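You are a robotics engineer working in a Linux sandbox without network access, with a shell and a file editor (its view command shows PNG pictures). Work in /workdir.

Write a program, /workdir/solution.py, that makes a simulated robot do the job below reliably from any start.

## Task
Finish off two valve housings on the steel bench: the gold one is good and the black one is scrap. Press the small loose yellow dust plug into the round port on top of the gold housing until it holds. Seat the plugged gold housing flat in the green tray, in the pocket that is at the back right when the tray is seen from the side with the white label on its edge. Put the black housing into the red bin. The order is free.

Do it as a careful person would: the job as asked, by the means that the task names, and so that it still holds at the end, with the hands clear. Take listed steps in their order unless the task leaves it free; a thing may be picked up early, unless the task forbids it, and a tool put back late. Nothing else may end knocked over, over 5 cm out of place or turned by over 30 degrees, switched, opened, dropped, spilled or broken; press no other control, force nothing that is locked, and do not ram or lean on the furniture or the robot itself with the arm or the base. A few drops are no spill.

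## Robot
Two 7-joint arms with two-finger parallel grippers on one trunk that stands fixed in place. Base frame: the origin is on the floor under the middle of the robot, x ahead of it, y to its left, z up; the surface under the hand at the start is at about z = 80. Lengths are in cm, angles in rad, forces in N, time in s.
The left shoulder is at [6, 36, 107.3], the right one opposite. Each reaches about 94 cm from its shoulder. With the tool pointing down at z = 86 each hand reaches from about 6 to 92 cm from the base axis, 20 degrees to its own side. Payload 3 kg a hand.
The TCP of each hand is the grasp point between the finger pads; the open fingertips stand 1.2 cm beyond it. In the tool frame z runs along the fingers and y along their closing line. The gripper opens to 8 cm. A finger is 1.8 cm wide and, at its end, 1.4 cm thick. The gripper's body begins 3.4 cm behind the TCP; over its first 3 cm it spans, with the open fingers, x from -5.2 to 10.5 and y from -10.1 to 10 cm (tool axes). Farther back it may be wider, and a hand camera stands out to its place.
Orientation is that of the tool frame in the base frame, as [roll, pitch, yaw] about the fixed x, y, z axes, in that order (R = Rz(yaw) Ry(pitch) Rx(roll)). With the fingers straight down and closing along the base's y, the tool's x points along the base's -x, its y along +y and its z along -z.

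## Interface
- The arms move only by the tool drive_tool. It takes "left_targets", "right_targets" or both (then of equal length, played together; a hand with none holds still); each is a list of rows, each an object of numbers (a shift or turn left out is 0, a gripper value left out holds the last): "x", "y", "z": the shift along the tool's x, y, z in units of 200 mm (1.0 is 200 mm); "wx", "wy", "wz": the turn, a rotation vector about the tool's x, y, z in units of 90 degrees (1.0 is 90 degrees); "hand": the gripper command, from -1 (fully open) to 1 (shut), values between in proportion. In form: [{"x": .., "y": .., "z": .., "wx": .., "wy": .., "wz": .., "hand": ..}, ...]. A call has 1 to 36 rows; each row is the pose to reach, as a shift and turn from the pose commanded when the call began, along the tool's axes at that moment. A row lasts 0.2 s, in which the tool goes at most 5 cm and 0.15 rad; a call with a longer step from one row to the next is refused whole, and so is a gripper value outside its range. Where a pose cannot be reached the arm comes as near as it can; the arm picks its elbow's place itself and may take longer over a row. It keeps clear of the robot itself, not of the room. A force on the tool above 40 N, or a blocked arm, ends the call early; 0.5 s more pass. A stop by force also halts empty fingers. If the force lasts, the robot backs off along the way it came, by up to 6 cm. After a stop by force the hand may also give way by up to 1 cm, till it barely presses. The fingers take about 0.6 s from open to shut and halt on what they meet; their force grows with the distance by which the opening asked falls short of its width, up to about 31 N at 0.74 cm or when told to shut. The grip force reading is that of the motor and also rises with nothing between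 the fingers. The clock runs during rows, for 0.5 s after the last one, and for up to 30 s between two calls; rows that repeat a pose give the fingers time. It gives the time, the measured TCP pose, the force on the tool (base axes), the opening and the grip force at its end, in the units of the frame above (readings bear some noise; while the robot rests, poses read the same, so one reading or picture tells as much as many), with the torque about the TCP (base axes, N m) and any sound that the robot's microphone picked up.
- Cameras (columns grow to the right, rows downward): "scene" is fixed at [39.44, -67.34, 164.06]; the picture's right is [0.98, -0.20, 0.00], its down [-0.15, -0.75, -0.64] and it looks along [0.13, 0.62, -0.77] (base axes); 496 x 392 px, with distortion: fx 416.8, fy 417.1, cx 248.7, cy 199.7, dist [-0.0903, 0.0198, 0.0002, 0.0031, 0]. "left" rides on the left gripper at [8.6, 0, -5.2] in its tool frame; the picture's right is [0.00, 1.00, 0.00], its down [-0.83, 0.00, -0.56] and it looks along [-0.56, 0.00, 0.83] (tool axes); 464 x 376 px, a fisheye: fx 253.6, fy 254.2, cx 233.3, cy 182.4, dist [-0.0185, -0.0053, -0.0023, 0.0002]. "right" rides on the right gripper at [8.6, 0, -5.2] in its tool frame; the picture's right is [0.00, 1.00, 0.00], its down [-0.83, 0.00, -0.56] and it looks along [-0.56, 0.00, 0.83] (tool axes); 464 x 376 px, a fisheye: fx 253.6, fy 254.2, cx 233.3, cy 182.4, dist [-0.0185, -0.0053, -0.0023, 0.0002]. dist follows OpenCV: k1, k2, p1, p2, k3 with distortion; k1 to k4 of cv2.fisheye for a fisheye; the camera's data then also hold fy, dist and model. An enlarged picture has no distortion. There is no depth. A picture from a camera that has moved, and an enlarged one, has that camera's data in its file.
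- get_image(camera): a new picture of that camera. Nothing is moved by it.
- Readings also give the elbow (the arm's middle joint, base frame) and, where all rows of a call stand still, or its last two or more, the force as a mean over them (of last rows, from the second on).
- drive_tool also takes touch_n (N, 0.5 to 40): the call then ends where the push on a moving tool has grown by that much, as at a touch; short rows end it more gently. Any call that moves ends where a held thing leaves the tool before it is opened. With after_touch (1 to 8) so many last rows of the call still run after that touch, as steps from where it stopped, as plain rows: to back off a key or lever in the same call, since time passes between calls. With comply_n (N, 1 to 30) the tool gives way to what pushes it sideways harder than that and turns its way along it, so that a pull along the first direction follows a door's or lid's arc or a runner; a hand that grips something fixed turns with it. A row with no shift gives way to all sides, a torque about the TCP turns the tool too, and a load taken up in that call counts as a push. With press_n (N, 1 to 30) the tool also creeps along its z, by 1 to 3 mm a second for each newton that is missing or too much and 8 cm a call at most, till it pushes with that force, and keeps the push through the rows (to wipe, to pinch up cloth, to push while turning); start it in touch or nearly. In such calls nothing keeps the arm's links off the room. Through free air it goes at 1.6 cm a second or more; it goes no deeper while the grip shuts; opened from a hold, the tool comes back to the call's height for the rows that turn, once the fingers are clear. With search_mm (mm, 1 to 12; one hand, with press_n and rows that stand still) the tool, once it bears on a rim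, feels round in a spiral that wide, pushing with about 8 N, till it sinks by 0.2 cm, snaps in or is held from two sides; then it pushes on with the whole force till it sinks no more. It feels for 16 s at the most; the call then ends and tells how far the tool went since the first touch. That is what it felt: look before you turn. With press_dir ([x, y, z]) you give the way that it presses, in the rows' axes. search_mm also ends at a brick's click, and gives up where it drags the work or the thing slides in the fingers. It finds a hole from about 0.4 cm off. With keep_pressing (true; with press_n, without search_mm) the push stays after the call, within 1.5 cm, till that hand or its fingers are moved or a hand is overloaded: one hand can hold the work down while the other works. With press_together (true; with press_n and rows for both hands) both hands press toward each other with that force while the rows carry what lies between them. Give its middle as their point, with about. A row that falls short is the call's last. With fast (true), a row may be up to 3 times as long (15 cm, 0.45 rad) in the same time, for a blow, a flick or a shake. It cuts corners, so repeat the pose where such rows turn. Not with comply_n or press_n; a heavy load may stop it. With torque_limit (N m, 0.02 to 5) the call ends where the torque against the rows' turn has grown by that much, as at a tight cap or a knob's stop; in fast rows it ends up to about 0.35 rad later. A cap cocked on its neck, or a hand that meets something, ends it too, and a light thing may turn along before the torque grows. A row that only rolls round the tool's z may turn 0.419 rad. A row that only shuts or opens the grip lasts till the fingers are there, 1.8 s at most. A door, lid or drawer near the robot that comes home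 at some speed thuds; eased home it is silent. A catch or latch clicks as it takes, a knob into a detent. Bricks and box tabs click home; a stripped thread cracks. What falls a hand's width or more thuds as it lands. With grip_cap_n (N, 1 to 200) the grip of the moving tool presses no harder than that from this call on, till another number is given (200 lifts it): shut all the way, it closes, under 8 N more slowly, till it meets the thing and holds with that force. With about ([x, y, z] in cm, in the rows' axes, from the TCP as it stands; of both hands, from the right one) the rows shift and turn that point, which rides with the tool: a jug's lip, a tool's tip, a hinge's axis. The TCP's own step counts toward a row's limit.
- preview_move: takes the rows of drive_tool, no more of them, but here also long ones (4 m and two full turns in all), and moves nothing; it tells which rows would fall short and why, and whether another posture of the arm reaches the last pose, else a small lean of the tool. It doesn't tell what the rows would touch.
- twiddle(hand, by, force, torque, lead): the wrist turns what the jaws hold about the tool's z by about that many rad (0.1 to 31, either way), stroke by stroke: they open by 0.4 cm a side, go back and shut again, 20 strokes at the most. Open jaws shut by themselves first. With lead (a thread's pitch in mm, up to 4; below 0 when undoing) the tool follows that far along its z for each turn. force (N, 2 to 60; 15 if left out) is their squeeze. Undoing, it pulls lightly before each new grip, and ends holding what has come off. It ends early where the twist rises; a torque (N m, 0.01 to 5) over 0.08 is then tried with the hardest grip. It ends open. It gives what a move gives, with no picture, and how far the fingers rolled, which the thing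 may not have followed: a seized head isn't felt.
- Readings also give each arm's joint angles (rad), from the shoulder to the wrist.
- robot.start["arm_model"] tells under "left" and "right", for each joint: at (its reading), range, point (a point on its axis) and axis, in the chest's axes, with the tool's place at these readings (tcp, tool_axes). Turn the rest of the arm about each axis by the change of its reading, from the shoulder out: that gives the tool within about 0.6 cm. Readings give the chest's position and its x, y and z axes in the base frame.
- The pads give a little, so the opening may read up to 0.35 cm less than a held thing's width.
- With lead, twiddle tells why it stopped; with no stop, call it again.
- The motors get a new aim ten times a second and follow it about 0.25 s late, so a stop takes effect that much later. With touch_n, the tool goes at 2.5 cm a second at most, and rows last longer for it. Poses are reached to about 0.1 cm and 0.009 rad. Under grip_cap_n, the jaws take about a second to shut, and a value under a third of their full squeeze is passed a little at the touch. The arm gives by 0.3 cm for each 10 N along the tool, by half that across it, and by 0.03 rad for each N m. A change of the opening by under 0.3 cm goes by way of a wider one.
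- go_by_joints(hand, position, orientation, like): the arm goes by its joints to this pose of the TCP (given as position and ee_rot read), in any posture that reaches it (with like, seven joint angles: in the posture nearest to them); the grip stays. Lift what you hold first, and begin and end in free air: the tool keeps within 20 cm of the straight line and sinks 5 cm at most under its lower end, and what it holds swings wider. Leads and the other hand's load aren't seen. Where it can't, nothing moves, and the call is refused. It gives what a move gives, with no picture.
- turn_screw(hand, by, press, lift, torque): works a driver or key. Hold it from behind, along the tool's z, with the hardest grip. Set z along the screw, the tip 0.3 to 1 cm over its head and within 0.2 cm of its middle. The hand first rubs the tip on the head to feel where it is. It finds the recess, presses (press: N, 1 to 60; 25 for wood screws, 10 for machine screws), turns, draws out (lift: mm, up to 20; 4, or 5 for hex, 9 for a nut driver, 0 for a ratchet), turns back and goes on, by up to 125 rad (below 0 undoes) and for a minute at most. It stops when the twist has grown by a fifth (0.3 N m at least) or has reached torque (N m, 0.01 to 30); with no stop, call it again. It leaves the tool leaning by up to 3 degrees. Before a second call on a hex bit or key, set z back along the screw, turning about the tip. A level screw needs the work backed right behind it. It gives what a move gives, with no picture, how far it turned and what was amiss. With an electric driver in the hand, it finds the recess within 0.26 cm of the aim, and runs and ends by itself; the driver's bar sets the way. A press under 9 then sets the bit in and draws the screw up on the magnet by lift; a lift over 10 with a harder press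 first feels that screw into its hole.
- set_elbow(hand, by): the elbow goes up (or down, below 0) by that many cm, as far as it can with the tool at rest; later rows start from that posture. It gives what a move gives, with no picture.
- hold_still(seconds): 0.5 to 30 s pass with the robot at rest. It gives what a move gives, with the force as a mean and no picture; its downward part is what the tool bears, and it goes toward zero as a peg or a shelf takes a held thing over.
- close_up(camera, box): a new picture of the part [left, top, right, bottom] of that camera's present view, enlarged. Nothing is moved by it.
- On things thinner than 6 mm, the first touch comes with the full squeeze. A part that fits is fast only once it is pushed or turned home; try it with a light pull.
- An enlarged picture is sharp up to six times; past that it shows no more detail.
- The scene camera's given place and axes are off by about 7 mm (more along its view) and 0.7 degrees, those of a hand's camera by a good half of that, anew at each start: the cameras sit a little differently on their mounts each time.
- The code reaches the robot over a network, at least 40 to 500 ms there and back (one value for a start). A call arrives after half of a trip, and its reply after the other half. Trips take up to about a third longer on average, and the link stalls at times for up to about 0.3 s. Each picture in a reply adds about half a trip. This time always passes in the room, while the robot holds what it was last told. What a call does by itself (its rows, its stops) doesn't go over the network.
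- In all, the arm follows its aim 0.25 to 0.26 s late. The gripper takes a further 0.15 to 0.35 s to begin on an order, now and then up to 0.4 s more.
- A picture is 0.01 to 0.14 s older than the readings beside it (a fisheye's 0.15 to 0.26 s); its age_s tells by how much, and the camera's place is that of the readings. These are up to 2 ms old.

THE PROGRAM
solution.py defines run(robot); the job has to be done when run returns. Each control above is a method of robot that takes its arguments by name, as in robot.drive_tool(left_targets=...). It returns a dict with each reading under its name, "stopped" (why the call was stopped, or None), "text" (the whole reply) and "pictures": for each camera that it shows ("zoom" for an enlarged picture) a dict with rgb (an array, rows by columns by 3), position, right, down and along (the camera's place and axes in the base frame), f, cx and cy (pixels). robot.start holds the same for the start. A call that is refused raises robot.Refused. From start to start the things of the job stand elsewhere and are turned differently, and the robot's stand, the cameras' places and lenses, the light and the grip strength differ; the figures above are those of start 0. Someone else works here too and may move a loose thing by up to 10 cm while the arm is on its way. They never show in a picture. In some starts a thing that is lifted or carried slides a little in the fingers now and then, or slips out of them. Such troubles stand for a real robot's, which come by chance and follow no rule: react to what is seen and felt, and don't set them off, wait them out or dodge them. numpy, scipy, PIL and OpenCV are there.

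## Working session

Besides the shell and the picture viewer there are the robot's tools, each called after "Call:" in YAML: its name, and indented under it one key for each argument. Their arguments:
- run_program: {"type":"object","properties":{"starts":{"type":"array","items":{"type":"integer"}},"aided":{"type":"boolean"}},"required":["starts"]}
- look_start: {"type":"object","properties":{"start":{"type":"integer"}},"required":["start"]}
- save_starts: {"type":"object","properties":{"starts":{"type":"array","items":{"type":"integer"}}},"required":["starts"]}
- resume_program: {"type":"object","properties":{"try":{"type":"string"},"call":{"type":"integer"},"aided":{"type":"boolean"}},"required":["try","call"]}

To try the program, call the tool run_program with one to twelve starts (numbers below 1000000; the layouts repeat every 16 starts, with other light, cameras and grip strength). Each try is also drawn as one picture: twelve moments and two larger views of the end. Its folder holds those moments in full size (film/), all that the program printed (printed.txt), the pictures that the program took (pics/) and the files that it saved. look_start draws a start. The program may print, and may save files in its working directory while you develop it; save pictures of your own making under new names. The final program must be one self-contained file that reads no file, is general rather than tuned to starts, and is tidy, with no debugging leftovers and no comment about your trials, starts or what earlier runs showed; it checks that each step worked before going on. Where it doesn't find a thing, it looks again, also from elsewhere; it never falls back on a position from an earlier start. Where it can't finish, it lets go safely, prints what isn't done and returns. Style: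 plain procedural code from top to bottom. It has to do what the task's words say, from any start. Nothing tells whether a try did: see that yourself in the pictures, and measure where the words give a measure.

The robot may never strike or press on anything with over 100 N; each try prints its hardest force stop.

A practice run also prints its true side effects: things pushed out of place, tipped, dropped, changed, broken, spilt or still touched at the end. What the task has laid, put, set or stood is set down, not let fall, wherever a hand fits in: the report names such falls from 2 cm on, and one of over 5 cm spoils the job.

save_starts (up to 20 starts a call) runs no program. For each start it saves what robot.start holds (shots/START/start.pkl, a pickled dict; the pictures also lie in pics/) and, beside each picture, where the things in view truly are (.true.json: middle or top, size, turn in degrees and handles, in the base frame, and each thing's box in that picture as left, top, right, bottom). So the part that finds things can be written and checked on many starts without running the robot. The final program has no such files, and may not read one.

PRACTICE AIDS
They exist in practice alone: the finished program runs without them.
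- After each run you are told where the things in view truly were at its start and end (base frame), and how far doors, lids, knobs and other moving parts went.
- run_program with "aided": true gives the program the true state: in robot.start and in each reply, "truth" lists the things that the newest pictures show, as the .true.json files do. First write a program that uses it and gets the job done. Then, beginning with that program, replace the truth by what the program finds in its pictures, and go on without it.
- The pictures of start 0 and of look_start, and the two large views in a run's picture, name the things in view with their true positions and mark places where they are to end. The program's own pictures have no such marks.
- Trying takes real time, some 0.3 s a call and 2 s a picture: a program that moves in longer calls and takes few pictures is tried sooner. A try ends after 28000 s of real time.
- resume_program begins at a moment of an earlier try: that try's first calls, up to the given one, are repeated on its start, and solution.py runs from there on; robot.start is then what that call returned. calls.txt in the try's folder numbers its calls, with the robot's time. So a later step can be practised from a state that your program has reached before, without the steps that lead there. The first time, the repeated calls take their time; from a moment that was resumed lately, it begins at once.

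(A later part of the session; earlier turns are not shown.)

```bash
cd /workdir && sed -n 420,1000p dev/main.py
```

```text
def steps(hand, goals, step, angle):
    return between(hand, [state["aim"][hand], *goals], step, angle)


def check_hold(hand):
    held = state["held"][hand]
    if held and (width(hand) < 0.3 or "left the tool" in state["readings"]["text"]):
        state["held"][hand] = None
        state["last seen"][held["name"]] = np.r_[tool(hand)[:2, 3], state["bench"] + 1]
        raise RuntimeError(f"the {held['name']} slipped out of the fingers")
    if held and abs(width(hand) - held["size"]) > 0.5:
        held["size"] = width(hand)
        raise RuntimeError(f"the {held['name']} has turned in the fingers")


def drive(hand, poses, **options):
    """Plays the poses as rows and comes to rest; gives the reason if the arm was stopped on the way.

    Rows count from the commanded pose, which is kept as the aim and corrected by the readings.
    """
    poses = list(poses) + [poses[-1]] * 2
    while poses:
        count = len(poses) if len(poses) <= 23 else 20
        rows = []
        for pose in poses[:count]:
            step = inv(state["aim"][hand]) @ pose
            values = np.r_[step[:3, 3] / 20, Rotation.from_matrix(step[:3, :3]).as_rotvec() / (np.pi / 2)]
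            rows.append(dict(zip(("x", "y", "z", "wx", "wy", "wz"), values.tolist())))
        stopped = call("drive_tool", **{hand + "_targets": rows}, **options)["stopped"]
        aim, poses = poses[count - 1], poses[count:]
        miss = tool(hand)[:3, 3] - aim[:3, 3]
        if not stopped and (norm(miss) > 1.0 or turning(hand, tool(hand), aim) > 3):
            stopped = "it is not where it was sent"
        state["aim"][hand] = tool(hand) if stopped else shift(*(0.2 * miss)) @ aim
        check_hold(hand)
        if stopped:
            return stopped
    return None


def move(hand, *goals):
    """Goes straight from goal to goal, more slowly with a load, and checks that it got there."""
    stopped = drive(hand, steps(hand, goals, *((2.0, 6.5) if state["held"][hand] else (4.0, 7.5))))
    if stopped:
        raise RuntimeError(f"the {hand} hand did not get to its goal ({stopped})")


def settle(hand, goal, tolerance=0.12):
    """Goes to the goal and corrects the small error that a move leaves."""
    move(hand, goal)
    for _ in range(4):
        miss = tool(hand)[:3, 3] - goal[:3, 3]
        if norm(miss * (1, 1, 0.6)) < tolerance:
            return
        state["aim"][hand] = shift(*(0.5 * miss)) @ state["aim"][hand]
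        move(hand, goal)


def feel(hand, goal, step=0.45):
    """Goes slowly to the goal and stops at a touch; tells whether there was one."""
    return drive(hand, steps(hand, [goal], step, 3.0), touch_n=4) is not None


def descend(hand, goal):
    """Goes slowly down to the goal; a touch on the way rules that pose out from then on."""
    if feel(hand, goal):
        state["tried"] += [goal] * 3
        raise RuntimeError(f"the {hand} hand met something on its way down")


def rise(hand, height):
    """Goes straight up by this much, drawing back toward the shoulder where the arm is too short for it."""
    start = tool(hand)
    back = across(SHOULDER[hand] - start[:3, 3], UP)
    goals = [shift(*(distance * back)) @ lifted(start, height) for distance in range(6)]
    move(hand, next((goal for goal in goals if strain(hand, goal) < np.inf), goals[0]))


def tip_points(hand):
    """Points on a hand's fingers and their load, in its tool frame."""
    held = state["held"][hand]
    load = [apply(held["pose"], box_skin(shape(held["name"])))] if held else []
    return np.vstack([box_skin(fingers(width(hand)))] + load)


def ways(hand, start, goal):
    """The straight way, then detours: turning first or last, with another tilt halfway, or nearer to the shoulder."""
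    first, last = coordinates(hand, start), coordinates(hand, goal)
    middle = (first + last) / 2
    nearer = np.r_[(middle[:2] + (50, 20 * SIDE[hand])) / 2, middle[2]]
    detours = [[], [(*first[:3], *last[3:])], [(*last[:3], *first[3:])]]
    for tilt in (0, 25, -25):
        detours += [[(*middle[:4], tilt, 0)], [(*first[:4], tilt, 0), (*last[:4], tilt, 0)],
                    [(*nearer, first[3], tilt, 0), (*nearer, last[3], tilt, 0)]]
    return [[start, *[hand_pose(c[:3], *c[3:]) for c in detour], goal] for detour in detours]


def raised(hand, way, tips, ground):
    """The poses along a way, each no higher than it takes to keep the hand and its load clear of everything."""
    poses = way[:1] + between(hand, way, 1.5, 5.0)
    rooms = np.array([(headroom(hand, pose, tips, ground) - (np.inf, 3, 0)).max() for pose in poses])
    held = state["held"][hand]
    wanted = SAG if held and held["name"] != "plug" else min([2.0] + [room for room in rooms[[0, -1]] if room > 0.8])
    apart = np.abs(np.arange(len(poses))[:, None] - np.arange(len(poses)))
    lifts = np.maximum(wanted - rooms - 2.0 * np.maximum(apart - 1, 0), 0).max(axis=1)
    lifts = np.minimum(np.maximum.accumulate(lifts), np.maximum.accumulate(lifts[::-1])[::-1])
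    return [lifted(pose, lift) for pose, lift in zip(poses, lifts)]


def travel(hand, goal):
    """Goes to the goal by the lowest way that is clear and within reach."""
    ground, tips, start, options = terrain(), tip_points(hand), state["aim"][hand], []
    for way in ways(hand, start, goal):
        poses = raised(hand, way, tips, ground)
        excess = max(pose[2, 3] for pose in poses) - max(start[2, 3], goal[2, 3])
        cost = excess + 3 * sum(strain(hand, pose) == np.inf for pose in poses[2:])
        options.append((cost + 0.1 * len(poses), poses))
        if cost < 2.5 and len(way) == 2:
            break
    poses = best(options)[1]
    if poses[-1][2, 3] < goal[2, 3] + 2.5:
        return move(hand, *poses, goal)
    move(hand, *poses)
    descend(hand, goal)


def set_opening(hand, opening):
    call("drive_tool", **{hand + "_targets": [{"hand": 1 - opening / 4}] * 2})


def squeeze(hand, force):
    call("drive_tool", **{hand + "_targets": [{"hand": 1}] * 4}, grip_cap_n=force)


def joints(hand):
    return np.array(state["readings"][hand + "_joint angles"])


def go_to_lookout(hand, lookout):
    """Goes to a lookout. At the first one the arm also returns to the elbow-up posture, from which it drifts."""
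    if norm(tool(hand)[:3, 3] - lookout[:3, 3]) > 1.5:
        travel(hand, lookout)
    if lookout is not LOOKOUTS[hand][0]:
        return
    posture = state["posture"].setdefault(hand, joints(hand))
    if np.abs(joints(hand) - posture).max() > 0.25:
        call("go_by_joints", hand=hand, position=state["readings"][hand + "_position"],
             orientation=state["readings"][hand + "_ee_rot"], like=posture.tolist())
        state["aim"][hand] = tool(hand)


def park(hand):
    if norm(tool(hand)[:3, 3] - PARKED[hand][:3, 3]) > 3:
        travel(hand, PARKED[hand])


# ---------------------------------------------------------------- pictures

def make_view(hand, picture):
    """A picture with its colour cast removed and its camera's and tool's poses."""
    left, _, right = np.linalg.svd(np.column_stack([picture["right"], picture["down"], picture["along"]]))
    given = frame(picture["position"], left @ right)
    return dict(picture, hand=hand, given=given, tool=tool(hand), opening=width(hand), tints={},
                rgb=picture["rgb"].astype(np.float32) / state["white"][hand])


def camera(view, mount=None):
    return view["given"] @ twist(state["mount"][view["hand"]] if mount is None else mount)


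def eye(view):
    return camera(view)[:3, 3]


def project(view, points, mount=None):
    pose = camera(view, mount)
    local = (np.asarray(points, float) - pose[:3, 3]) @ pose[:3, :3]
    if view.get("model") == "fisheye":
        radius = np.hypot(local[..., 0], local[..., 1]) + 1e-9
        angle = np.minimum(np.arctan2(radius, local[..., 2]), 1.5)
        scale = angle * np.polyval(np.r_[view["dist"][::-1], 1], angle ** 2) / radius
    else:
        scale = 1 / np.maximum(local[..., 2], 0.5)
    return local[..., :2] * scale[..., None] * (view["f"], view.get("fy", view["f"])) + (view["cx"], view["cy"])


def sample(image, pixels, outside=0.0):
    return map_coordinates(image, [pixels[..., 1], pixels[..., 0]], order=1, cval=outside)


def colours_at(view, points):
    pixels = project(view, points)
    return np.column_stack([sample(view["rgb"][..., channel], pixels) for channel in range(3)])


def tint(view, colour):
    """Per pixel: about 1 for that colour and 0 for bare steel; 'black' is a colourless darkness on a log scale."""
    if colour not in view["tints"]:
        rgb = cv2.GaussianBlur(view["rgb"], (0, 0), 0.8)
        red, green, blue = np.moveaxis(rgb, -1, 0)
        level = rgb.max(axis=-1) + 20
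        view["tints"][colour] = {
            "yellow": (np.minimum(red, green) - blue) / level / 0.45,
            "green": (green - np.maximum(red, blue)) / level / 0.3,
            "red": (red - np.maximum(green, blue)) / level / 0.5,
            "black": np.log(275 / level) / 0.9 * (1.2 - 1.5 * np.clip(np.ptp(rgb, axis=-1) / level, 0.13, 0.5)),
        }[colour]
    return view["tints"][colour]


def wide_view(hand):
    return make_view(hand, state["robot"].get_image(camera=hand)["pictures"][hand])


def close_view(hand, points, margin=0.8):
    """An enlarged picture of these points and a margin (cm) round them."""
    lens = state["lens"][hand]
    lens = dict(lens, given=tool(hand) @ inv(lens["tool"]) @ lens["given"])
    rows, columns = lens["rgb"].shape[:2]
    pixels = project(lens, points)
    margin *= lens["f"] / norm(np.mean(points, axis=0) - eye(lens))
    half = int(np.clip(np.ptp(pixels, axis=0).max() / 2 + margin, 39, rows / 2 - 1))
    u, v = np.clip((pixels.min(axis=0) + pixels.max(axis=0)) / 2, half, (columns - 1 - half, rows - 1 - half))
    box = [int(u) - half, int(v) - half, int(u) + half, int(v) + half]
    return make_view(hand, state["robot"].close_up(camera=hand, box=box)["pictures"]["zoom"])


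def confusing(view, name):
    """The parts that a thing can't be told from in this view: the hand, its load, and things of a like colour."""
    solids = placed(view["tool"], [PALM] + fingers(view["opening"]))
    held = state["held"][view["hand"]]
    if held and held["name"] != name:
        solids += placed(view["tool"] @ held["pose"], shape(held["name"]))
    if name in (GOLD, "plug"):
        other = "plug" if name == GOLD else GOLD
        solids += tray_contents()[1] + [(state["known"][thing], part) for thing in (other, BLACK, "bin")
                                        if thing in state["known"] and (name == "plug" or thing == other)
                                        for part in shape(thing)]
    return solids


def hidden(view, points, name=None):
    """Which points can't be made out: off the picture, behind something, or against something confusing."""
    rows, columns = view["rgb"].shape[:2]
    pixels = project(view, points)
    return ((pixels < 5).any(axis=1) | (pixels > (columns - 6, rows - 6)).any(axis=1)
            | crossed(confusing(view, name), eye(view), points, margin=0.08)
            | crossed(obstacles(name), eye(view), points, 1 - 0.2 / norm(points - eye(view), axis=1)))


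# ---------------------------------------------------------------- fitting a shape's outline to pictures

def outline(view, parts, pose):
    """Points along the outline of these convex parts (in their frame) and its outward normals in the picture."""
    filled = np.zeros(view["rgb"].shape[:2], np.uint8)
    points, normals = [], []
    for part in parts:
        pixels = np.clip(project(view, apply(pose, part)), -3000, 3000)
        order = cv2.convexHull(pixels.astype(np.float32), returnPoints=False)[:, 0]
        cv2.fillConvexPoly(filled, np.round(pixels[order] * 16).astype(np.int32), 1, shift=4)
        order = np.r_[order, order[0]]
        sides = np.diff(pixels[order], axis=0)
        lengths = norm(sides, axis=1) + 1e-9
        marks = np.r_[0, np.cumsum(lengths)]
        places = np.linspace(0, marks[-1], int(np.clip(marks[-1] / 5, 24, 250)) + 2)[1:-1]
        side = np.searchsorted(marks, places) - 1
        share = ((places - marks[side]) / lengths[side])[:, None]
        points.append(part[order[side]] * (1 - share) + part[order[side + 1]] * share)
        normals.append(sides[side, ::-1] * (1, -1) / lengths[side, None])
    points, normals = np.vstack(points), np.vstack(normals)
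    outer = sample(filled, np.round(project(view, apply(pose, points)) + 2 * normals)) == 0
    return points[outer], normals[outer]


def glancing(view, pose, points):
    """Which points on a housing belong only to faces that are seen so flatly that they mirror the bench."""
    sight = apply(inv(pose), eye(view)) - points
    on_face = np.abs(points) > HOUSING[0].max(axis=0) - 0.31
    cosines = (on_face * np.sign(points) * sight).max(axis=1) / norm(sight, axis=1)
    return (cosines > 0.03) & (cosines < 0.3)


def find_edges(view, name, pose, reach):
    """Looks across the outline, this far (cm) to either side, for the place where the thing's colour ends."""
    points, normals = outline(view, shape(name), pose)
    seen = ~hidden(view, apply(pose, points), name)
    if name in (GOLD, BLACK):
        seen &= ~glancing(view, pose, points)
    points, normals = points[seen], normals[seen]
    scale = view["f"] / norm(pose[:3, 3] - eye(view))
    span = int(np.clip(reach * scale, 3, 70))
    marks = np.arange(-span - 3, span + 4)
    pixels = project(view, apply(pose, points))
    lines = np.clip(pixels[:, None] + marks[:, None] * normals[:, None], 0, np.array(view["rgb"].shape[1::-1]) - 1)
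    profile = sample(tint(view, THINGS[name]["colour"]), lines)
    drop = profile[:, :-4] - profile[:, 4:]
    index = 1 + np.argmax(drop[:, 1:-1] * (1 - 0.3 * np.abs(marks[3:-3]) / span), axis=1)
    before, peak, after = (drop[np.arange(len(index)), index + k] for k in (-1, 0, 1))
    offsets = marks[index + 2] + np.clip(0.5 * (before - after) / np.minimum(before - 2 * peak + after, -1e-6), -1, 1)
    return dict(view=view, points=points, normals=normals, pixels=pixels + offsets[:, None] * normals,
                offsets=offsets, clear=peak > 0.2, span=span, scale=scale, share=seen.sum() / max(len(seen), 1))


def agreement(name, pose, views, least_seen=0.3):
    """The share of the visible outline that has an edge on it, in the worst view; views may disagree a little."""
    slack, play, scores = THINGS[name]["slack"] * min(1.7, np.sqrt(len(views))), 0.12 * (len(views) > 1), []
    nudges = grid(*[np.linspace(-play, play, 11)] * 2, [0])[:, :2]
    for view in views:
        edges = find_edges(view, name, pose, 2.5 * slack + play)
        misses = np.abs(edges["offsets"] - edges["scale"] * nudges @ edges["normals"].T)
        good = edges["clear"] & (misses < max(1.2, slack * edges["scale"]))
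        scores.append(good.mean(axis=1).max() if edges["share"] > least_seen else 0.0)
    return min(scores)


def in_sight(view, name, pose):
    """The share of a thing's outline that can be made out in this view."""
    return find_edges(view, name, pose, 0)["share"]


def fit(name, pose, views, freedom, reach, axes=np.eye(3), mount_too=False, least_seen=0.3):
    """Moves a pose, and the camera's mount if asked, until the outline lies on the edges; gives it with its score."""
    hand, slack = views[0]["hand"], THINGS[name]["slack"]
    pivot = frame(pose[:3, 3], axes)
    local = inv(pivot) @ pose
    count = 12 if mount_too else 6
    stiffness = 1 / np.r_[freedom, MOUNT_SPREAD][:count] ** 2
    values = np.r_[np.zeros(6), state["mount"][hand]]

    def misses(trial):
        moved = pivot @ twist(trial) @ local
        return np.concatenate([((project(e["view"], apply(moved, e["points"]), trial[6:]) - e["pixels"])
                                * e["normals"]).sum(axis=1) for e in edges])

    for distance in np.geomspace(max(reach, 2 * slack), 1.5 * slack, 7):
        edges = [find_edges(view, name, pose, distance) for view in views]
        weights = np.concatenate([e["clear"] * 60 / max(len(e["clear"]), 60) for e in edges])
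        widths = np.concatenate([np.full(len(e["clear"]), max(1.0, e["span"] / 4)) for e in edges])
        base = misses(values)
        slopes = np.column_stack([(misses(values + 1e-4 * np.eye(12)[k]) - base) / 1e-4 for k in range(count)])
        change = np.zeros(count)
        for softness in (4, 2, 1, 1):
            trust = weights / (1 + ((base + slopes @ change) / (softness * widths)) ** 2)
            change = -np.linalg.solve(slopes.T @ (slopes * trust[:, None]) + np.diag(stiffness),
                                      slopes.T @ (trust * base) + stiffness * values[:count])
        values[:count] += change
        pose = pivot @ twist(values) @ local
        state["mount"][hand] = values[6:].copy()
    return pose, agreement(name, pose, views, least_seen)


def possible(name, pose):
    """Whether a thing can lie so: not in the air, and not sunk into the bench or the solid part of the tray."""
    points = corners(name, pose)
    if "tray" in state["known"]:
        local = apply(inv(state["known"]["tray"]), points)
        sunk = (np.abs(local[:, :2]) < (9.1, 6.8)).all(axis=1) & (local[:, 2] < 0.4)
        in_pocket = (np.abs(np.abs(local[:, :2]) - POCKETS[0]) < (3.7, 2.1)).all(axis=1) & (local[:, 2] > -0.4)
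        if (sunk & ~in_pocket).any():
            return False
    return -0.4 < points[:, 2].min() - state["bench"] < 2.5


def best_fit(name, guesses, views):
    """Fits a thing as it rests in each guess, and the best of these at any height and lean if none will do."""
    def winner(results):
        return max([(guesses[0], 0.0)] + [(pose, score) for pose, score in results if possible(name, pose)],
                   key=lambda result: result[1] + 0.03 * (lean(result[0]) < 5))

    reach, calibrated = THINGS[name]["reach"], views[0]["hand"] in state["calibrated"]
    fits = sorted((fit(name, guess, views, RESTING if calibrated else LEVEL, reach) for guess in guesses),
                  key=lambda result: -result[1])
    if not calibrated or name in ("tray", "bin"):
        return fits[0]
    resting = winner(fits)
    if resting[1] > 0.82:
        return resting
    loose = winner(fit(name, pose, views, LOOSE, reach) for pose, _ in fits[:10])
    return loose if loose[1] > max(0.75, resting[1] + 0.15) else resting


# ---------------------------------------------------------------- finding things

def rest_height(name, rest=FLAT):
    return state["bench"] - corners(name, rest)[:, 2].min()


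def blobs(view, name):
    """Middles of the patches that have the thing's colour and size, as if they lay on the bench."""
    colour, points = THINGS[name]["colour"], map_points(rest_height(name))
    image = sample(tint(view, colour), project(view, points), 3.0 * (colour == "black")).reshape(MAP_CELLS)
    if colour == "black":
        image = cv2.morphologyEx(image, cv2.MORPH_CLOSE, disc(1.4))
        image = cv2.morphologyEx(image, cv2.MORPH_TOPHAT, disc(6.0))
    mask = (image > 0.45).astype(np.uint8)
    mask[mask > 0] = ~crossed(confusing(view, name), eye(view), points[mask.ravel() > 0], margin=0.15)
    if name != "plug":
        mask = cv2.morphologyEx(mask, cv2.MORPH_CLOSE, disc(1.8 if name == GOLD else 0.8))
    mask = cv2.morphologyEx(mask, cv2.MORPH_OPEN, disc(0.6 if name == "plug" else 1.4))
    _, _, stats, middles = cv2.connectedComponentsWithStats(mask)
    low, high = THINGS[name]["area"]
    return [np.r_[MAP_CORNER + MAP_CELL * middle[::-1], points[0, 2]]
            for middle, area in zip(middles[1:], stats[1:, cv2.CC_STAT_AREA] * MAP_CELL ** 2) if low < area < high]


def guesses_at(name, middle, view):
    """Each way the thing can rest on the sight line through this point, on the bench or on what stands there."""
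    def on_sight_line(height):
        return eye(view) + (middle - eye(view)) * (height - eye(view)[2]) / (middle[2] - eye(view)[2])

    support = terrain(name)[tuple(cells(on_sight_line(middle[2] + 2)))][0] - state["bench"]
    levels = [0, support - 0.8, support] if 1.2 < support < 2.5 and "size" in THINGS[name] else [0]
    rests = PLUGGED_RESTS if shape(name) is PLUGGED_HOUSING else THINGS[name]["rests"]
    return [frame(on_sight_line(level + rest_height(name, rest))) @ turn("z", yaw) @ rest
            for level in levels for rest, yaws in rests for yaw in yaws]


def spot(hand, name, least=0.75, failures=()):
    """Looks for a thing from where the hand is; notes its rough pose and gives the picture of it, or None.

    A place where a closer look has failed twice is passed over.
    """
    extent = grid(*[(-1, 1)] * 3) * np.abs(np.vstack(shape(name))).max(axis=0)[[0, 0, 2]]
    near, whole, found = state["last seen"].get(name, (52, 0, 80)), wide_view(hand), None
    middles = [point for point in blobs(whole, name) if point[0] > NEAREST and norm(point[:2]) < FARTHEST
               and sum(norm(point - place) < 2.5 for place in failures) < 2]
    for middle in sorted(middles, key=lambda point: norm(point - near))[:6]:
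        view = whole if name == "bin" else close_view(hand, middle + extent, 1.5)
        middle = min(blobs(view, name) or [middle], key=lambda point: norm(point - middle))
        pose, score = best_fit(name, guesses_at(name, middle, view), [view])
        score *= min(1, 0.65 + 0.5 * in_sight(view, name, pose))
        if lean(pose) > 45 and hand not in state["calibrated"]:
            score *= 0.7                  # glare can hide half of a thing, and nothing has been tipped over yet
        if name == "tray" and score > least:
            pose = orient_tray(pose, view)
        if score > least and pose is not None:
            found, least, state["known"][name] = view, score, pose
        if least > 0.85:
            break
    return found


def facing(view, pose, point, normal):
    """Cosine between a face's normal and the way from it to the camera."""
    return unit(eye(view) - apply(pose, point)) @ pose[:3, :3] @ normal


def label_evidence(view, pose):
    """1 if the tray's -y edge shows the label, -1 if it shows none, 0 if it can't be seen."""
    middle, beside = (apply(pose, grid(xs, [-7.2], np.linspace(-0.35, 0.35, 4)))
                      for xs in (np.linspace(-2.3, 2.3, 20), [-8, -6.5, -5, 5, 6.5, 8]))
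    if facing(view, pose, (0, -7.2, 0), (0, -1, 0)) < 0.2 or hidden(view, middle, "tray").mean() > 0.3:
        return 0
    green_middle, green_beside = (np.median(sample(tint(view, "green"), project(view, points)))
                                  for points in (middle, beside))
    return 0 if green_beside < 0.35 else 1 if green_middle < 0.5 * green_beside else -1


def orient_tray(pose, view):
    """Turns the tray's pose by its label and, the first time, notes which pockets are filled. None if it can't."""
    poses = [pose, pose @ turn("z", 180)]
    first, second = (label_evidence(view, option) for option in poses)
    if first == second:
        return None
    pose = poses[int(second > first)]
    if not state["filled"]:
        plain = np.median(colours_at(view, apply(pose, grid(np.linspace(-8, 8, 17), [-0.5, 0.5], [0.8]))), axis=0)
        inside = grid(np.linspace(-2.5, 2.5, 11), np.linspace(-1, 1, 7), [1.5])
        odd = [norm(colours_at(view, apply(pose, inside + (*pocket, 0))) - plain, axis=1) for pocket in POCKETS]
        state["filled"] = [pocket for pocket, off in zip(POCKETS[1:], odd[1:]) if np.median(off) > 0.35 * norm(plain)]
    return pose


def marking_contrast(view, pose):
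    """How much whiter the top face is where the code is printed than on the port's side; 0 if it faces away."""
    if facing(view, pose, (0, 0, 1.05), (0, 0, 1)) < 0.25:
        return 0.0
    printed, plain = (sample(tint(view, "yellow"), project(view, apply(pose, MARKING * signs)))
                      for signs in ((1, 1, 1), (-1, -1, 1)))
    return plain.mean() - printed.mean() - 0.08


def orient_housing(pose, views, before):
    """Settles by the printed code and the plug where the port is, which the outline of a box leaves open.

    Where the code is covered, a housing that has not moved keeps the pose that it had before.
    """
    def evidence(option):
        unmoved = before is not None and np.abs(option - before).max() < 0.6
        return sum(marking_contrast(view, option) + 0.2 * unmoved for view in views) + agreement(GOLD, option, views)

    return max([pose] + [pose @ turn(axis, 180) for axis in "xyz"], key=evidence)


def view_pose(hand, place, yaw, tilt, distance, aim=(0, 0), skip=None):
    """A free pose, near this yaw and tilt, with a clear sight of a place; None if there is none."""
    lens = state["lens"][hand]
    mount = inv(lens["tool"]) @ lens["given"]
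    sight = mount[:3, :3] @ unit(np.r_[aim, 1.0])
    ground, whole, tips, options = terrain(skip), terrain(), tip_points(hand), []
    for more_yaw, more_tilt, back in itertools.product((0, 20, -20, 45, -45), (0, 14, 28, 42), (0, 5, 10, 15)):
        goal = hand_pose(place, yaw + more_yaw, tilt + more_tilt) @ frame(-mount[:3, 3] - (distance + back) * sight)
        lines = np.linspace(place + grid([-2, 0, 2], [-2, 0, 2], [2]), (goal @ mount)[:3, 3], 40)
        unseen = np.mean([above(ground, line)[0] < 0 for line in np.swapaxes(lines, 0, 1)])
        cost = awkwardness(hand, goal, tips, whole, least=3.0) + staleness(goal)
        options.append((cost + abs(more_yaw) / 40 + more_tilt / 20 + back / 7 + 10 * unseen, goal))
    return best(options)[1]


def views_round(name):
    """Goes round a thing and gives an enlarged picture of it from each side."""
    hand = THINGS[name]["hand"]
    for offset, tilt, distance, aim in VIEWS_ROUND:
        place = state["known"][name][:3, 3]
        goal = view_pose(hand, place, middle_yaw(hand, place) + SIDE[hand] * offset, tilt, distance, aim, name)
        if goal is not None:
            travel(hand, goal)
            yield close_view(hand, corners(name, state["known"][name]), 1.8)


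def calibrate(name, first):
    """Measures how a hand's camera sits on its mount, and the bench's height, from views round a housing."""
    hand, views = THINGS[name]["hand"], [first]
    for count, view in enumerate(views_round(name), 2):
        pose, before = state["known"][name], state["mount"][hand]
        pose, score = fit(name, pose, views + [view], LEVEL, 1.4, mount_too=True)
        if score > 0.65 and abs(corners(name, pose)[:, 2].min() - state["bench"]) < 2.5:
            state["known"][name] = pose
            views.append(view)
        else:
            state["mount"][hand] = before
        if len(views) == 5:
            state["bench"] = corners(name, pose)[:, 2].min()
            state["calibrated"].add(hand)
            return views
        if count - len(views) > 2:
            break
    state["mount"][hand] = np.zeros(6)
    return None


def measure(name, first):
    """Fits a spotted thing to its first picture and one from another side; gives both, or None if none agree."""
    for view in itertools.islice(views_round(name), 4):
        pose = state["known"][name]
        pose, score = best_fit(name, [pose] + guesses_at(name, pose[:3, 3], first), [first, view])
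        if score > 0.7:
            state["known"][name] = pose
            return [first, view]
    return None


def lookouts(name):
    """The poses from which to look for a thing: over the whole bench, then round the place where it was last."""
    hand = THINGS[name]["hand"]
    yield from LOOKOUTS[hand]
    if name in state["last seen"]:
        place = state["last seen"][name]
        for offset in (120, 40, -40, -120):
            pose = view_pose(hand, place, middle_yaw(hand, place) + SIDE[hand] * offset, -20, 20)
            if pose is not None:
                yield pose


def find(name):
    """Finds a thing afresh and measures its pose; a poor likeness is followed up only if there is no good one."""
    hand, before = THINGS[name]["hand"], state["known"].get(name)
    forget(name)
    if width(hand) < 7.5:
        set_opening(hand, 8)
    for least in (0.75, 0.58):
        failures = []
        for lookout in lookouts(name):
            go_to_lookout(hand, lookout)
            first = spot(hand, name, least, failures)
            if first is None:
                continue
            if name in ("tray", "bin"):
                return True
            views = measure(name, first) if hand in state["calibrated"] else calibrate(name, first)
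```

```bash
cd /workdir && sed -n 1000,1576p dev/main.py
```

```text
            views = measure(name, first) if hand in state["calibrated"] else calibrate(name, first)
            if views:
                if name == GOLD:
                    state["known"][name] = orient_housing(state["known"][name], views, before)
                return True
            failures.append(state["known"].pop(name)[:3, 3])
    state["vain searches"][hand] += 1
    raise RuntimeError(f"the {name} is nowhere to be seen")


def confirm(hand, name, reach=0.7):
    """Measures a known thing again if it is in sight; tells how far it is off, or None if it isn't there."""
    before = state["known"][name]
    view = close_view(hand, corners(name, before), reach)
    if in_sight(view, name, before) < 0.15:
        return 0.0
    play = 1.5 * norm(before[:3, 3] - eye(view)) / view["f"]     # holds still what the view tells little about
    freedom = (play, play, *RESTING[2:5], play / np.abs(np.vstack(shape(name))).max())
    pose, score = fit(name, before, [view], freedom, reach, least_seen=0.08)
    if score < 0.62:
        return None
    state["known"][name] = pose
    return norm(corners(name, pose) - corners(name, before), axis=1).max()


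def map_clutter(views):
    """Heights of whatever else stands on the bench: the space that shows one and the same colour in all views."""
    levels = state["bench"] + np.arange(1, 22, 1.5)
    points = map_points(levels, 8)
    seen = np.array([~hidden(view, points) for view in views])
    rgb = np.array([colours_at(view, points) * ~crossed(obstacles(), eye(view), points, margin=1.0)[:, None]
                    for view in views])
    hues = seen[..., None] * (rgb - rgb.mean(axis=2, keepdims=True)) / (rgb.max(axis=2, keepdims=True) + 20)
    shared = (hues * hues.sum(axis=0)).sum(axis=2) / (norm(hues.sum(axis=0), axis=1) + 1e-9)
    alike = (shared > 0.15) & (shared > 0.8 * norm(hues, axis=2))
    solid = (alike.sum(axis=0) >= 3) & ~(seen & ~alike).any(axis=0)
    heights = (solid.reshape(MAP_CELLS[0] // 8, -1, len(levels)) * (levels + 0.75)).max(axis=2)
    state["clutter"] = np.kron(heights, np.ones((8, 8))).astype(np.float32)


def survey(robot):
    """Takes the first look round: colour cast, the things of the job, and what else stands in the way."""
    views = []
    for hand in SIDE:
        picture = robot.start["pictures"][hand]
        steel = picture["rgb"][20:150, 80:380].reshape(-1, 3).astype(np.float32)
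        steel = steel[(steel.max(axis=1) < 240) & (steel.min(axis=1) > 0.6 * steel.max(axis=1) + 10)]
        state["white"][hand] = np.median(steel / steel.mean(axis=1, keepdims=True), axis=0)
        state["lens"][hand], state["aim"][hand] = make_view(hand, picture), tool(hand)
        views.append(state["lens"][hand])
    for hand in ("right", "left"):
        go_to_lookout(hand, LOOKOUTS[hand][0])
    for hand in SIDE:
        views.append(wide_view(hand))
    for name in ("bin", "tray"):
        attempt(f"find the {name}", find, name)
    for name in (GOLD, BLACK, "plug"):
        spot(THINGS[name]["hand"], name)
    state["sites"] = [pose[:2, 3] for pose in state["known"].values()]
    map_clutter(views)


# ---------------------------------------------------------------- gripping and letting go

def pinch(place, yaw, tilt):
    """The tool pose whose fingertips' middle is at this place."""
    return hand_pose(place, yaw, tilt) @ shift(0, 0, -FINGERTIP)


def lying_frame(name):
    """A known thing's pose with its axes renamed so that z is the most upward one, and its size along them."""
    pose = state["known"][name]
    if name == "plug":
        pose = pose @ turn("z", azimuth(pose[2]))
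    up = int(np.argmax(np.abs(pose[2, :3])))
    x, z = np.eye(3)[(up + 1) % 3], np.eye(3)[up] * np.sign(pose[2, up])
    axes = np.column_stack([x, np.cross(z, x), z])
    return pose @ frame(rotation=axes), np.abs(axes.T @ THINGS[name]["size"])


def free_grips(name):
    """The grips that the hand can take on a known thing, cheapest first, as (cost, grip); new ones are preferred.

    A grip gives the thing's pose in the tool frame, its width between the fingers, and their opening before.
    """
    hand, ground, options = THINGS[name]["hand"], terrain(name), []
    base, sizes = lying_frame(name)
    for yaw in range(0, 360, 30 if sizes[0] == sizes[1] else 90):
        length, size, height = sizes[[1, 0, 2]] if yaw % 180 == 90 else sizes
        for opening, narrow in ((min(8.0, size + 2.4), 0), (size + 1.2, 1.0)):
            tips = box_skin(fingers(opening) + fingers(size))
            for tilt, end, deep in itertools.product(TILTS, (0, -1, 1), (0,) if name == "plug" else (0, 1)):
                slant = np.radians(abs(tilt))
                depth = 1.07 + 0.45 * deep - 0.9 * np.sin(slant)
                place = (end * max(length / 2 - 1.1, 0.9 * np.cos(slant) - 0.24), 0, height / 2 - depth)
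                goal = base @ turn("z", yaw) @ pinch(place, 0, tilt)
                cost = awkwardness(hand, goal, tips, ground) + staleness(goal)
                if cost < np.inf:
                    cost += narrow + 0.6 * abs(end) + abs(tilt) / 20 + 0.8 * abs(deep - (abs(tilt) > 30))
                    grip = dict(name=name, pose=inv(goal) @ state["known"][name], size=size, opening=opening)
                    options.append((cost + turning(hand, tool(hand), goal) / 300, grip))
    return sorted(options, key=lambda option: option[0])


def choose_grip(name, goals):
    """The free grip that best serves one of the tool poses which goals(grip, ground) offers; None if none does.

    The grip's home is the pose that the thing has at that goal.
    """
    hand, ground, chosen = THINGS[name]["hand"], terrain(name), (np.inf, None)
    for cost, grip in free_grips(name):
        if cost < chosen[0]:
            further, goal = best(goals(grip, ground))
            if further < np.inf:
                way = [lifted(pose, 3) for pose in (state["known"][name] @ inv(grip["pose"]), goal)]
                further += turning(hand, *way) / 200 + 0.5 * sum(strain(hand, pose) == np.inf
                                                                 for pose in between(hand, way, 6, 15))
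                chosen = best([chosen, (cost + further, dict(grip, home=goal @ grip["pose"]))])
    return chosen[1]


def grasp(name, goals, guide=None):
    """Grips a known thing so that it can be taken to one of its goals; False if no grip is free.

    On its way down the hand steers by the thing itself, or by the guide that the thing stands on.
    """
    hand, guide = THINGS[name]["hand"], guide or name
    grip = choose_grip(name, goals)
    if grip is None:
        return False
    on_guide = inv(state["known"][guide]) @ state["known"][name]
    approach = on_guide @ inv(grip["pose"])
    state["tried"] += [state["known"][guide] @ approach, grip["home"] @ inv(grip["pose"])]
    set_opening(hand, grip["opening"])
    travel(hand, lifted(state["known"][guide] @ approach, 4.5))
    off = confirm(hand, guide)
    if off is None or off > 1.0:
        raise RuntimeError(f"the {guide} is no longer where it was seen")
    move(hand, lifted(state["known"][guide] @ approach, 3.5))
    descend(hand, lifted(state["known"][guide] @ approach, 0.3))
    if (confirm(hand, guide, 0.4) or 0) > 0.5:
        raise RuntimeError(f"the {guide} is no longer where it was seen")
    settle(hand, state["known"][guide] @ approach)
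    set_opening(hand, grip["size"] + 0.7)
    squeeze(hand, LIGHT_GRIP if name == "plug" else FULL_GRIP)
    if abs(width(hand) - grip["size"]) > 0.45:
        raise RuntimeError(f"the fingers closed to {width(hand):.1f} cm, not on the {name}")
    origin = state["known"][guide] @ on_guide
    pose = inv(tool(hand)) @ origin
    pose[1, 3] = grip["pose"][1, 3]
    state["held"][hand] = dict(grip, pose=pose, origin=origin)
    forget(name)
    return True


def measure_load(hand):
    """Measures where the held thing now sits between the pads, if enough of it is in sight."""
    held = state["held"][hand]
    name, pose = held["name"], tool(hand) @ held["pose"]
    view = close_view(hand, corners(name, pose), 0.8)
    if in_sight(view, name, pose) < 0.15:
        return
    sight, closing = unit(pose[:3, 3] - eye(view)), view["tool"][:3, 1]
    axes = np.column_stack([np.cross(closing, across(sight, closing)), closing, across(sight, closing)])
    end_on = name == "plug" and abs(sight @ pose[:3, 2]) > 0.9
    pose, score = fit(name, pose, [view], END_ON if end_on else BETWEEN_PADS, 0.8, axes=axes, least_seen=0.08)
    if score > 0.45:
        held["pose"] = inv(view["tool"]) @ pose
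    elif in_sight(view, name, pose) > 0.2:
        raise RuntimeError(f"the {name} is not where it was in the fingers")


def release(hand, height=5):
    """Opens the fingers, notes where the thing was left, and lifts the hand off it."""
    held, state["held"][hand] = state["held"][hand], None
    set_opening(hand, min(8, width(hand) + 1.6))
    if held:
        state["known"][held["name"]] = tool(hand) @ held["pose"]
    rise(hand, height)


def set_down(hand, pose):
    """Takes the held thing to this pose, lowers it until it touches, and lets it go."""
    goal = pose @ inv(state["held"][hand]["pose"])
    room = above(terrain(), apply(goal, box_skin(fingers(width(hand)))))[0]
    travel(hand, lifted(goal, SAG))
    feel(hand, lifted(goal, -np.clip(room - 0.15, 0, 1)), 0.2)
    release(hand)


# ---------------------------------------------------------------- things that lie badly

def crowding(name, places):
    """For places on the bench, the cost of having little room round them or not lying amid the things of the job."""
    heights = terrain(name)[..., 1] - state["bench"]
    low, tall = (distance_transform_edt(heights < limit)[tuple(cells(places).T)] * MAP_CELL for limit in (0.2, 5))
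    hull = cv2.convexHull(np.array(state["sites"] + [state["known"][name][:2, 3]], np.float32))
    inside = np.array([cv2.pointPolygonTest(hull, tuple(place[:2]), True) for place in places])
    return np.maximum(0, 10 - low) + np.maximum(0, 20 - tall) / 2 + 5 * np.maximum(0, 2.5 - inside)


def outlook(name, pose, ground):
    """Cost of leaving a thing so. A plug that can't stand should lie where a steep grip gets at its head."""
    if name == "plug" and lean(pose) > 6:
        steep = pinch(pose[:3, 3], azimuth(-pose[:3, 2]), -32)
        return 6 + abs(lean(pose) - 94) / 5 + awkwardness("left", steep, box_skin(fingers(3.6)), ground)
    return (min(lean(pose), 180 - lean(pose)) if name == BLACK else lean(pose)) / 5


def bench_goals(grip, ground, place):
    """Tool poses that set the held thing on the bench at this place."""
    name, options = grip["name"], []
    hand, tips = THINGS[name]["hand"], box_skin(fingers(grip["size"] + 1.6))
    for offset, tilt in itertools.product(range(-120, 121, 40), TILTS):
        pose = hand_pose((0, 0, 0), middle_yaw(hand, place) + offset, tilt) @ grip["pose"]
        pose[:3, 3] = 0
        pose[:3, 3] = *place[:2], rest_height(name, pose)
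        goal = pose @ inv(grip["pose"])
        cost = awkwardness(hand, goal, tips, ground, 0.15) + staleness(goal)
        options.append((cost + outlook(name, pose, ground) if cost < np.inf else cost, goal))
    return options


def drag_clear(name, place):
    """Draws a thing toward a free place with the shut fingertips on its top."""
    hand, ground, tips, options = THINGS[name]["hand"], terrain(name), box_skin(fingers(0)), []
    base, sizes = lying_frame(name)
    way = (place - base[:3, 3]) * (1, 1, 0)
    way = unit(way) * min(norm(way), 7)
    for x, y, yaw, tilt in itertools.product((0, -1, 1), (0, -1, 1), range(0, 360, 15), TILTS[::2]):
        point = apply(base, np.r_[np.maximum(sizes[:2] / 2 - 0.9, 0) * (x, y), sizes[2] / 2])
        start = pinch(point, yaw, tilt) @ shift(0.9 * np.sign(tilt), 0, 0)
        cost = max(awkwardness(hand, shift(*(share * way)) @ start, tips, ground) for share in (0, 0.5, 1))
        options.append((cost + staleness(start) + abs(tilt) / 20 + 0.5 * (abs(x) + abs(y)), start))
    start = cheapest(options, f"the {name} lies where the hand can't get at it")
    state["tried"].append(start)
    travel(hand, lifted(start, 4))
    set_opening(hand, 0)
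    if not feel(hand, lifted(start, -0.6), 0.3):
        raise RuntimeError(f"the {name} is no longer where it was seen")
    pressed = lifted(tool(hand), -0.2)
    drive(hand, steps(hand, [pressed, shift(*way) @ pressed], 0.4, 3.0), touch_n=12)
    rise(hand, 5)


def put_right(name):
    """Brings a thing that lies badly to a free place on the bench, in as useful a pose as one grip can."""
    hand, state["shifted"] = THINGS[name]["hand"], name
    places = map_points(state["bench"], 8)
    place = places[np.argmin(crowding(name, places) + norm(places - state["known"][name][:3, 3], axis=1) / 15)]
    if grasp(name, lambda grip, ground: bench_goals(grip, ground, place)):
        rise(hand, LIFT)
        set_down(hand, state["held"][hand]["home"])
    else:
        drag_clear(name, place)


# ---------------------------------------------------------------- the black housing

def bin_goals(grip, ground):
    """The lowest tool poses in the bin. The hand is wider than the bin, so a wall goes between it and its camera."""
    pose, options = state["known"]["bin"], []
    load = apply(grip["pose"], box_skin(HOUSING))
    tips = np.vstack([box_skin(fingers(min(8, grip["size"] + 1.6))), load])
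    for yaw, side in ((0, -1), (180, 1)):
        goal = pose @ hand_pose((side * 3.3, -2.4, BIN_RIM - 8.3), yaw, 12)
        gap = apply(goal, load)[:, 2].min() - pose[2, 3] - BIN_FLOOR
        touching = lifted(goal, max(0, -gap))
        fall = (goal @ grip["pose"])[2, 3] + max(0, -gap) - pose[2, 3] - BIN_FLOOR - 1.05
        cost = strain("right", lifted(touching, 14.5)) + 2 * max(0, gap + 0.2) + fall
        clear = headroom("right", lifted(touching, 0.5), tips, ground)[0] > 0
        options.append((cost + strain("right", touching) if clear else np.inf, touching))
    return options


def bin_holds_housing():
    """Looks down into the bin for a dark patch that isn't red."""
    place = state["known"]["bin"][:3, 3]
    goal = view_pose("right", place, coordinates("right", tool("right"))[3], 34, 30, skip="bin")
    travel("right", LOOKOUTS["right"][0] if goal is None else goal)
    if confirm("right", "bin", 1.5) is None:
        del state["known"]["bin"]
        raise RuntimeError("the bin is no longer where it was seen")
    view = wide_view("right")
    points = apply(state["known"]["bin"], grid(np.arange(-6, 6, 0.25), np.arange(-10, 10, 0.25), [BIN_FLOOR + 1]))
    pixels = project(view, points[~hidden(view, points, "bin")])
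    dark = (sample(tint(view, "black"), pixels) > 0.8) & (sample(tint(view, "red"), pixels) < 0.6)
    return dark.sum() * 0.25 ** 2 > 1.5


def scrap_housing():
    """Sets the black housing down in the bin; tells whether it is there."""
    if "bin" not in state["known"]:
        find("bin")
    if BLACK not in state["known"] and bin_holds_housing():
        return True
    find(BLACK)
    find("bin")
    if (np.abs(apply(inv(state["known"]["bin"]), state["known"][BLACK][:3, 3])) < (6, 10, BIN_RIM)).all():
        return True
    if not grasp(BLACK, bin_goals):
        put_right(BLACK)
        return False
    rise("right", LIFT)
    held = state["held"]["right"]
    in_bin = inv(state["known"]["bin"]) @ held["home"] @ inv(held["pose"])
    for _ in range(3):
        travel("right", lifted(state["known"]["bin"] @ in_bin, 14.5))
        off = confirm("right", "bin", 1.5)
        if off is not None and off < 1.5:
            break
        if off is None and spot("right", "bin") is None:
            raise RuntimeError("the bin is no longer where it was seen")
    else:
        raise RuntimeError("the bin does not stay where it was seen")
    goal = state["known"]["bin"] @ in_bin
    settle("right", lifted(goal, 14), 0.25)
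    lowest = lifted(goal, state["known"]["bin"][2, 3] + BIN_RIM - 8.3 - goal[2, 3])
    if not feel("right", lifted(goal, 1.5)):
        feel("right", lowest, 0.15)
    if tool("right")[2, 3] > goal[2, 3] + 4:
        rise("right", 4)
        raise RuntimeError("the hand met something on its way into the bin")
    release("right", 13)
    del state["known"][BLACK]
    return bin_holds_housing()


# ---------------------------------------------------------------- the plug

def port_goals(grip, ground):
    """Tool poses that hold the plug home in the port; the camera should see most of the housing before the plug."""
    housing, tips, options = state["known"][GOLD], box_skin(fingers(grip["size"] + 1.6)), []
    for spin in range(0, 360, 20):
        goal = housing @ PLUG_SEAT @ turn("z", spin) @ inv(grip["pose"])
        cost = awkwardness("left", goal, tips, ground, 0.15) + staleness(goal)
        options.append((cost + 1.5 * max(0, -goal[:3, 0] @ housing[:3, 0]), goal))
    return options


def look_at_port():
    """Looks across the gold housing from low down, where a plug in its port shows beyond its outline.

    Gives the pictures that show yellow there, or None if the port is seen to be bare.
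    """
    pose, shown, bare = state["known"][GOLD], [], []
    points = apply(pose @ PLUG_SEAT, grid(*[np.linspace(-0.3, 0.3, 3)] * 2, np.linspace(0.2, 0.8, 3)))
    yaws = azimuth(pose[:3, 0]) + np.array([-115, -65, 65, 115, -90, 90])
    middle = middle_yaw("left", pose[:3, 3])
    forget("plug")
    for offset in sorted(wrapped(yaws - middle), key=abs):
        goal = view_pose("left", pose[:3, 3], middle + offset, -25, 18, skip=GOLD)
        if goal is None:
            continue
        travel("left", goal)
        view = close_view("left", points, 2.0)
        free = ~hidden(view, points, GOLD) & ~crossed(placed(pose, HOUSING), eye(view), points, margin=0.12)
        if free.sum() >= 5:
            yellow = np.median(sample(tint(view, "yellow"), project(view, points[free])))
            (shown if yellow > 0.45 else bare).append(view)
        if 2 in (len(shown), len(bare)):
            break
    return shown if len(shown) >= len(bare) else None


def stands_in_port(views):
    """Fits an upright plug to pictures of the port; notes its pose if it matches."""
    guess = state["known"][GOLD] @ lifted(PLUG_SEAT, PLUG_STEM / 2)
    pose, score = fit("plug", guess, views, IN_PORT, 0.6, least_seen=0.15)
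    if score > 0.7 and norm(pose[:3, 3] - guess[:3, 3]) < 0.6:
        state["known"]["plug"] = pose
    return "plug" in state["known"]


def sweep_housing():
    """Brushes along the top of the gold housing, where the plug can't be made out, toward free room."""
    housing, ground, tips, options = state["known"][GOLD], terrain(), box_skin(fingers(0.4)), []
    landings = crowding(GOLD, apply(housing, [(6, 0, 0), (-6, 0, 0)]))
    for (way, landing), yaw, tilt in itertools.product(zip((1, -1), landings), (0, 180), TILTS):
        ends = [housing @ pinch((way * x, 0, 1.35 + 0.9 * np.sin(np.radians(abs(tilt)))), yaw, tilt) for x in (-5, 3)]
        cost = max(awkwardness("left", pose, tips, ground) for pose in ends)
        options.append((cost + staleness(ends[0]) + abs(tilt) / 20 + landing / 2, ends))
    start, end = cheapest(options, "the hand can't get at the top of the gold housing")
    state["tried"].append(start)
    travel("left", lifted(start, 4))
    set_opening("left", 0.4)
    descend("left", start)
    feel("left", end)
    rise("left", 5)


def push_home(force, **options):
    """Presses the held plug straight down with the full grip; tells whether it was heard to snap in."""
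    call("drive_tool", left_targets=[{}] * 6, press_n=force, press_dir=(-tool("left")[2, :3]).tolist(),
         grip_cap_n=FULL_GRIP, **options)
    held, state["aim"]["left"] = state["held"]["left"], tool("left")
    held["origin"] = tool("left") @ held["pose"]     # if it has to be let go, it stands there for a new grip
    check_hold("left")
    return heard("snap")


def plug_holds():
    """A light pull on the gripped plug: if it holds, the housing rises with it."""
    if confirm("left", GOLD, 0.4) is None and confirm("left", GOLD, 1.3) is None:
        raise RuntimeError("the gold housing is no longer where it was seen")
    pose, start = state["known"][GOLD], tool("left")
    move("left", lifted(start, 0.7))
    risen, score = fit(GOLD, lifted(pose, 0.35), [close_view("left", corners(GOLD, pose))],
                       (0.03, 0.03, 1, 0.05, 0.05, 0.01), 0.7, least_seen=0.1)
    if score < 0.5 or (risen @ PLUG_SEAT)[2, 3] - (pose @ PLUG_SEAT)[2, 3] < 0.35:
        return False
    state["plugged"] = True
    feel("left", lifted(start, -0.15), 0.12)
    release("left")
    del state["known"]["plug"]
    return True


def plug_distance():
    """How far the plug lies from the gold housing; 0 if its place isn't known."""
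    housing = state["known"][GOLD]
    return norm(state["known"].get("plug", housing)[:3, 3] - housing[:3, 3])


def hindrance():
    """Which of the two to move when no grip takes the plug to the port; side by side, they take turns."""
    if plug_distance() < 6:
        return "plug" if state["shifted"] == GOLD else GOLD
    return GOLD if state["shifted"] == "plug" and free_grips("plug") else "plug"


def insert_plug():
    """Takes the gripped plug to the port and presses it in, harder each time, until it holds."""
    held = state["held"]["left"]
    home = inv(state["known"][GOLD]) @ held["home"]
    rise("left", LIFT)
    measure_load("left")
    for force in (16, 22, 28):
        travel("left", lifted(state["known"][GOLD] @ home @ inv(held["pose"]), PLUG_STEM + 1.7))
        off = confirm("left", GOLD)
        if off is None:
            raise RuntimeError("the gold housing is no longer where it was seen")
        if off > 1.0:
            continue
        measure_load("left")
        goal = state["known"][GOLD] @ home @ inv(held["pose"])
        if headroom("left", goal, box_skin(fingers(width("left"))), terrain())[0] < 0:
            raise RuntimeError("the plug has shifted too far in the fingers")
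        move("left", lifted(goal, PLUG_STEM + 1.2))
        settle("left", lifted(goal, PLUG_STEM + 0.3), 0.08)
        if not push_home(force, search_mm=3):
            push_home(force)
        if plug_holds():
            return
        squeeze("left", LIGHT_GRIP)
        rise("left", 1.5)
    raise RuntimeError("the plug does not hold in the port")


def plug_housing():
    """Presses the loose plug into the gold housing, or first puts right what hinders that."""
    find(GOLD)
    find("tray")
    if lean(state["known"][GOLD]) > 4:
        return put_right(GOLD)
    port_views = look_at_port() if plug_distance() < 4 else None
    found = stands_in_port(port_views) if port_views else attempt("find the plug", find, "plug")
    if not found:
        return sweep_housing()
    if not grasp("plug", port_goals, GOLD if port_views else None):
        return put_right(hindrance())
    if port_views:
        squeeze("left", FULL_GRIP)
        if plug_holds():
            return None
        squeeze("left", LIGHT_GRIP)
    return insert_plug()


# ---------------------------------------------------------------- the gold housing

def pocket_goals(grip, ground):
    """The two tool poses that seat the housing in its pocket."""
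    tips = box_skin(fingers(min(8, grip["size"] + 1.6)))
    goals = [state["known"]["tray"] @ SEAT @ turn("z", yaw) @ inv(grip["pose"]) for yaw in (0, 180)]
    return [(awkwardness("left", goal, tips, ground, 0.1), goal) for goal in goals]


def is_seated():
    local = inv(state["known"]["tray"] @ SEAT) @ state["known"][GOLD]
    return (np.abs(local[:3, 3]) < (0.6, 0.6, 0.3)).all() and lean(local) < 4.5 and abs(local[0, 0]) > 0.98


def seat_housing():
    """True if the plugged gold housing is seen to sit in the back right pocket; else takes it there."""
    find("tray")
    find(GOLD)
    if is_seated():
        if look_at_port() is None:
            state["plugged"] = False
        return state["plugged"]
    if not grasp(GOLD, pocket_goals):
        put_right(GOLD)
        return False
    rise("left", LIFT)
    held = state["held"]["left"]
    home = inv(state["known"]["tray"]) @ held["home"]
    for _ in range(4):
        travel("left", lifted(state["known"]["tray"] @ home @ inv(held["pose"]), SAG + POCKET_DEPTH))
        off = confirm("left", "tray")
        if off is None:
            raise RuntimeError("the tray is no longer where it was seen")
        measure_load("left")
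        goal = state["known"]["tray"] @ home @ inv(held["pose"])
        settle("left", lifted(goal, POCKET_DEPTH + 0.5))
        feel("left", lifted(goal, -0.5), 0.15)
        if tool("left")[2, 3] < goal[2, 3] + 0.4:
            break
        move("left", lifted(goal, SAG + POCKET_DEPTH))
    else:
        raise RuntimeError("the gold housing does not go into its pocket")
    release("left")
    return False


# ---------------------------------------------------------------- the job

def attempt(text, action, *arguments):
    """Gives what the action gives, or prints why it failed and gives None."""
    try:
        return action(*arguments)
    except Exception as trouble:
        print(f"Could not {text} this time: {trouble}")
        return None


def let_go(hand):
    """After a failure: sets a held thing back where it came from, or else straight down, and lifts the hand."""
    held = state["held"][hand]
    if held:
        attempt("set the load back", set_down, hand, held["origin"])
    if state["held"][hand]:
        attempt("lower the load", feel, hand, lifted(tool(hand), state["bench"] - tool(hand)[2, 3]))
    if state["held"][hand] or width(hand) < 0.5 or tool(hand)[2, 3] < state["bench"] + 6:
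        attempt("lift the hand", release, hand)


def try_step(hand, text, step):
    """Tries a step with the other hand out of the way; tells whether it reported success."""
    if state["vain searches"][hand] >= 3:
        return False
    attempt("park the other hand", park, OTHER[hand])
    done = attempt(text, step)
    if done is None:
        let_go(hand)
    return bool(done)


def run(robot):
    begin(robot)
    scrap, plug, seat = ("put the black housing into the bin", "press the plug into the gold housing",
                         "seat the gold housing in the tray")
    scrapped = seated = False
    attempt("look round", survey, robot)
    for tries in (14, 5):
        state["vain searches"].clear()
        for _ in range(tries):
            scrapped = scrapped or try_step("right", scrap, scrap_housing)
        for _ in range(2 * tries):
            if not state["plugged"]:
                try_step("left", plug, plug_housing)
            elif not seated:
                seated = try_step("left", seat, seat_housing)
    for hand in SIDE:
        attempt("park a hand", park, hand)
    todo = [text for text, done in ((scrap, scrapped), (plug, state["plugged"]), (seat, seated)) if not done]
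    print("Not done: " + "; ".join(todo) if todo else "The job is done.")
```

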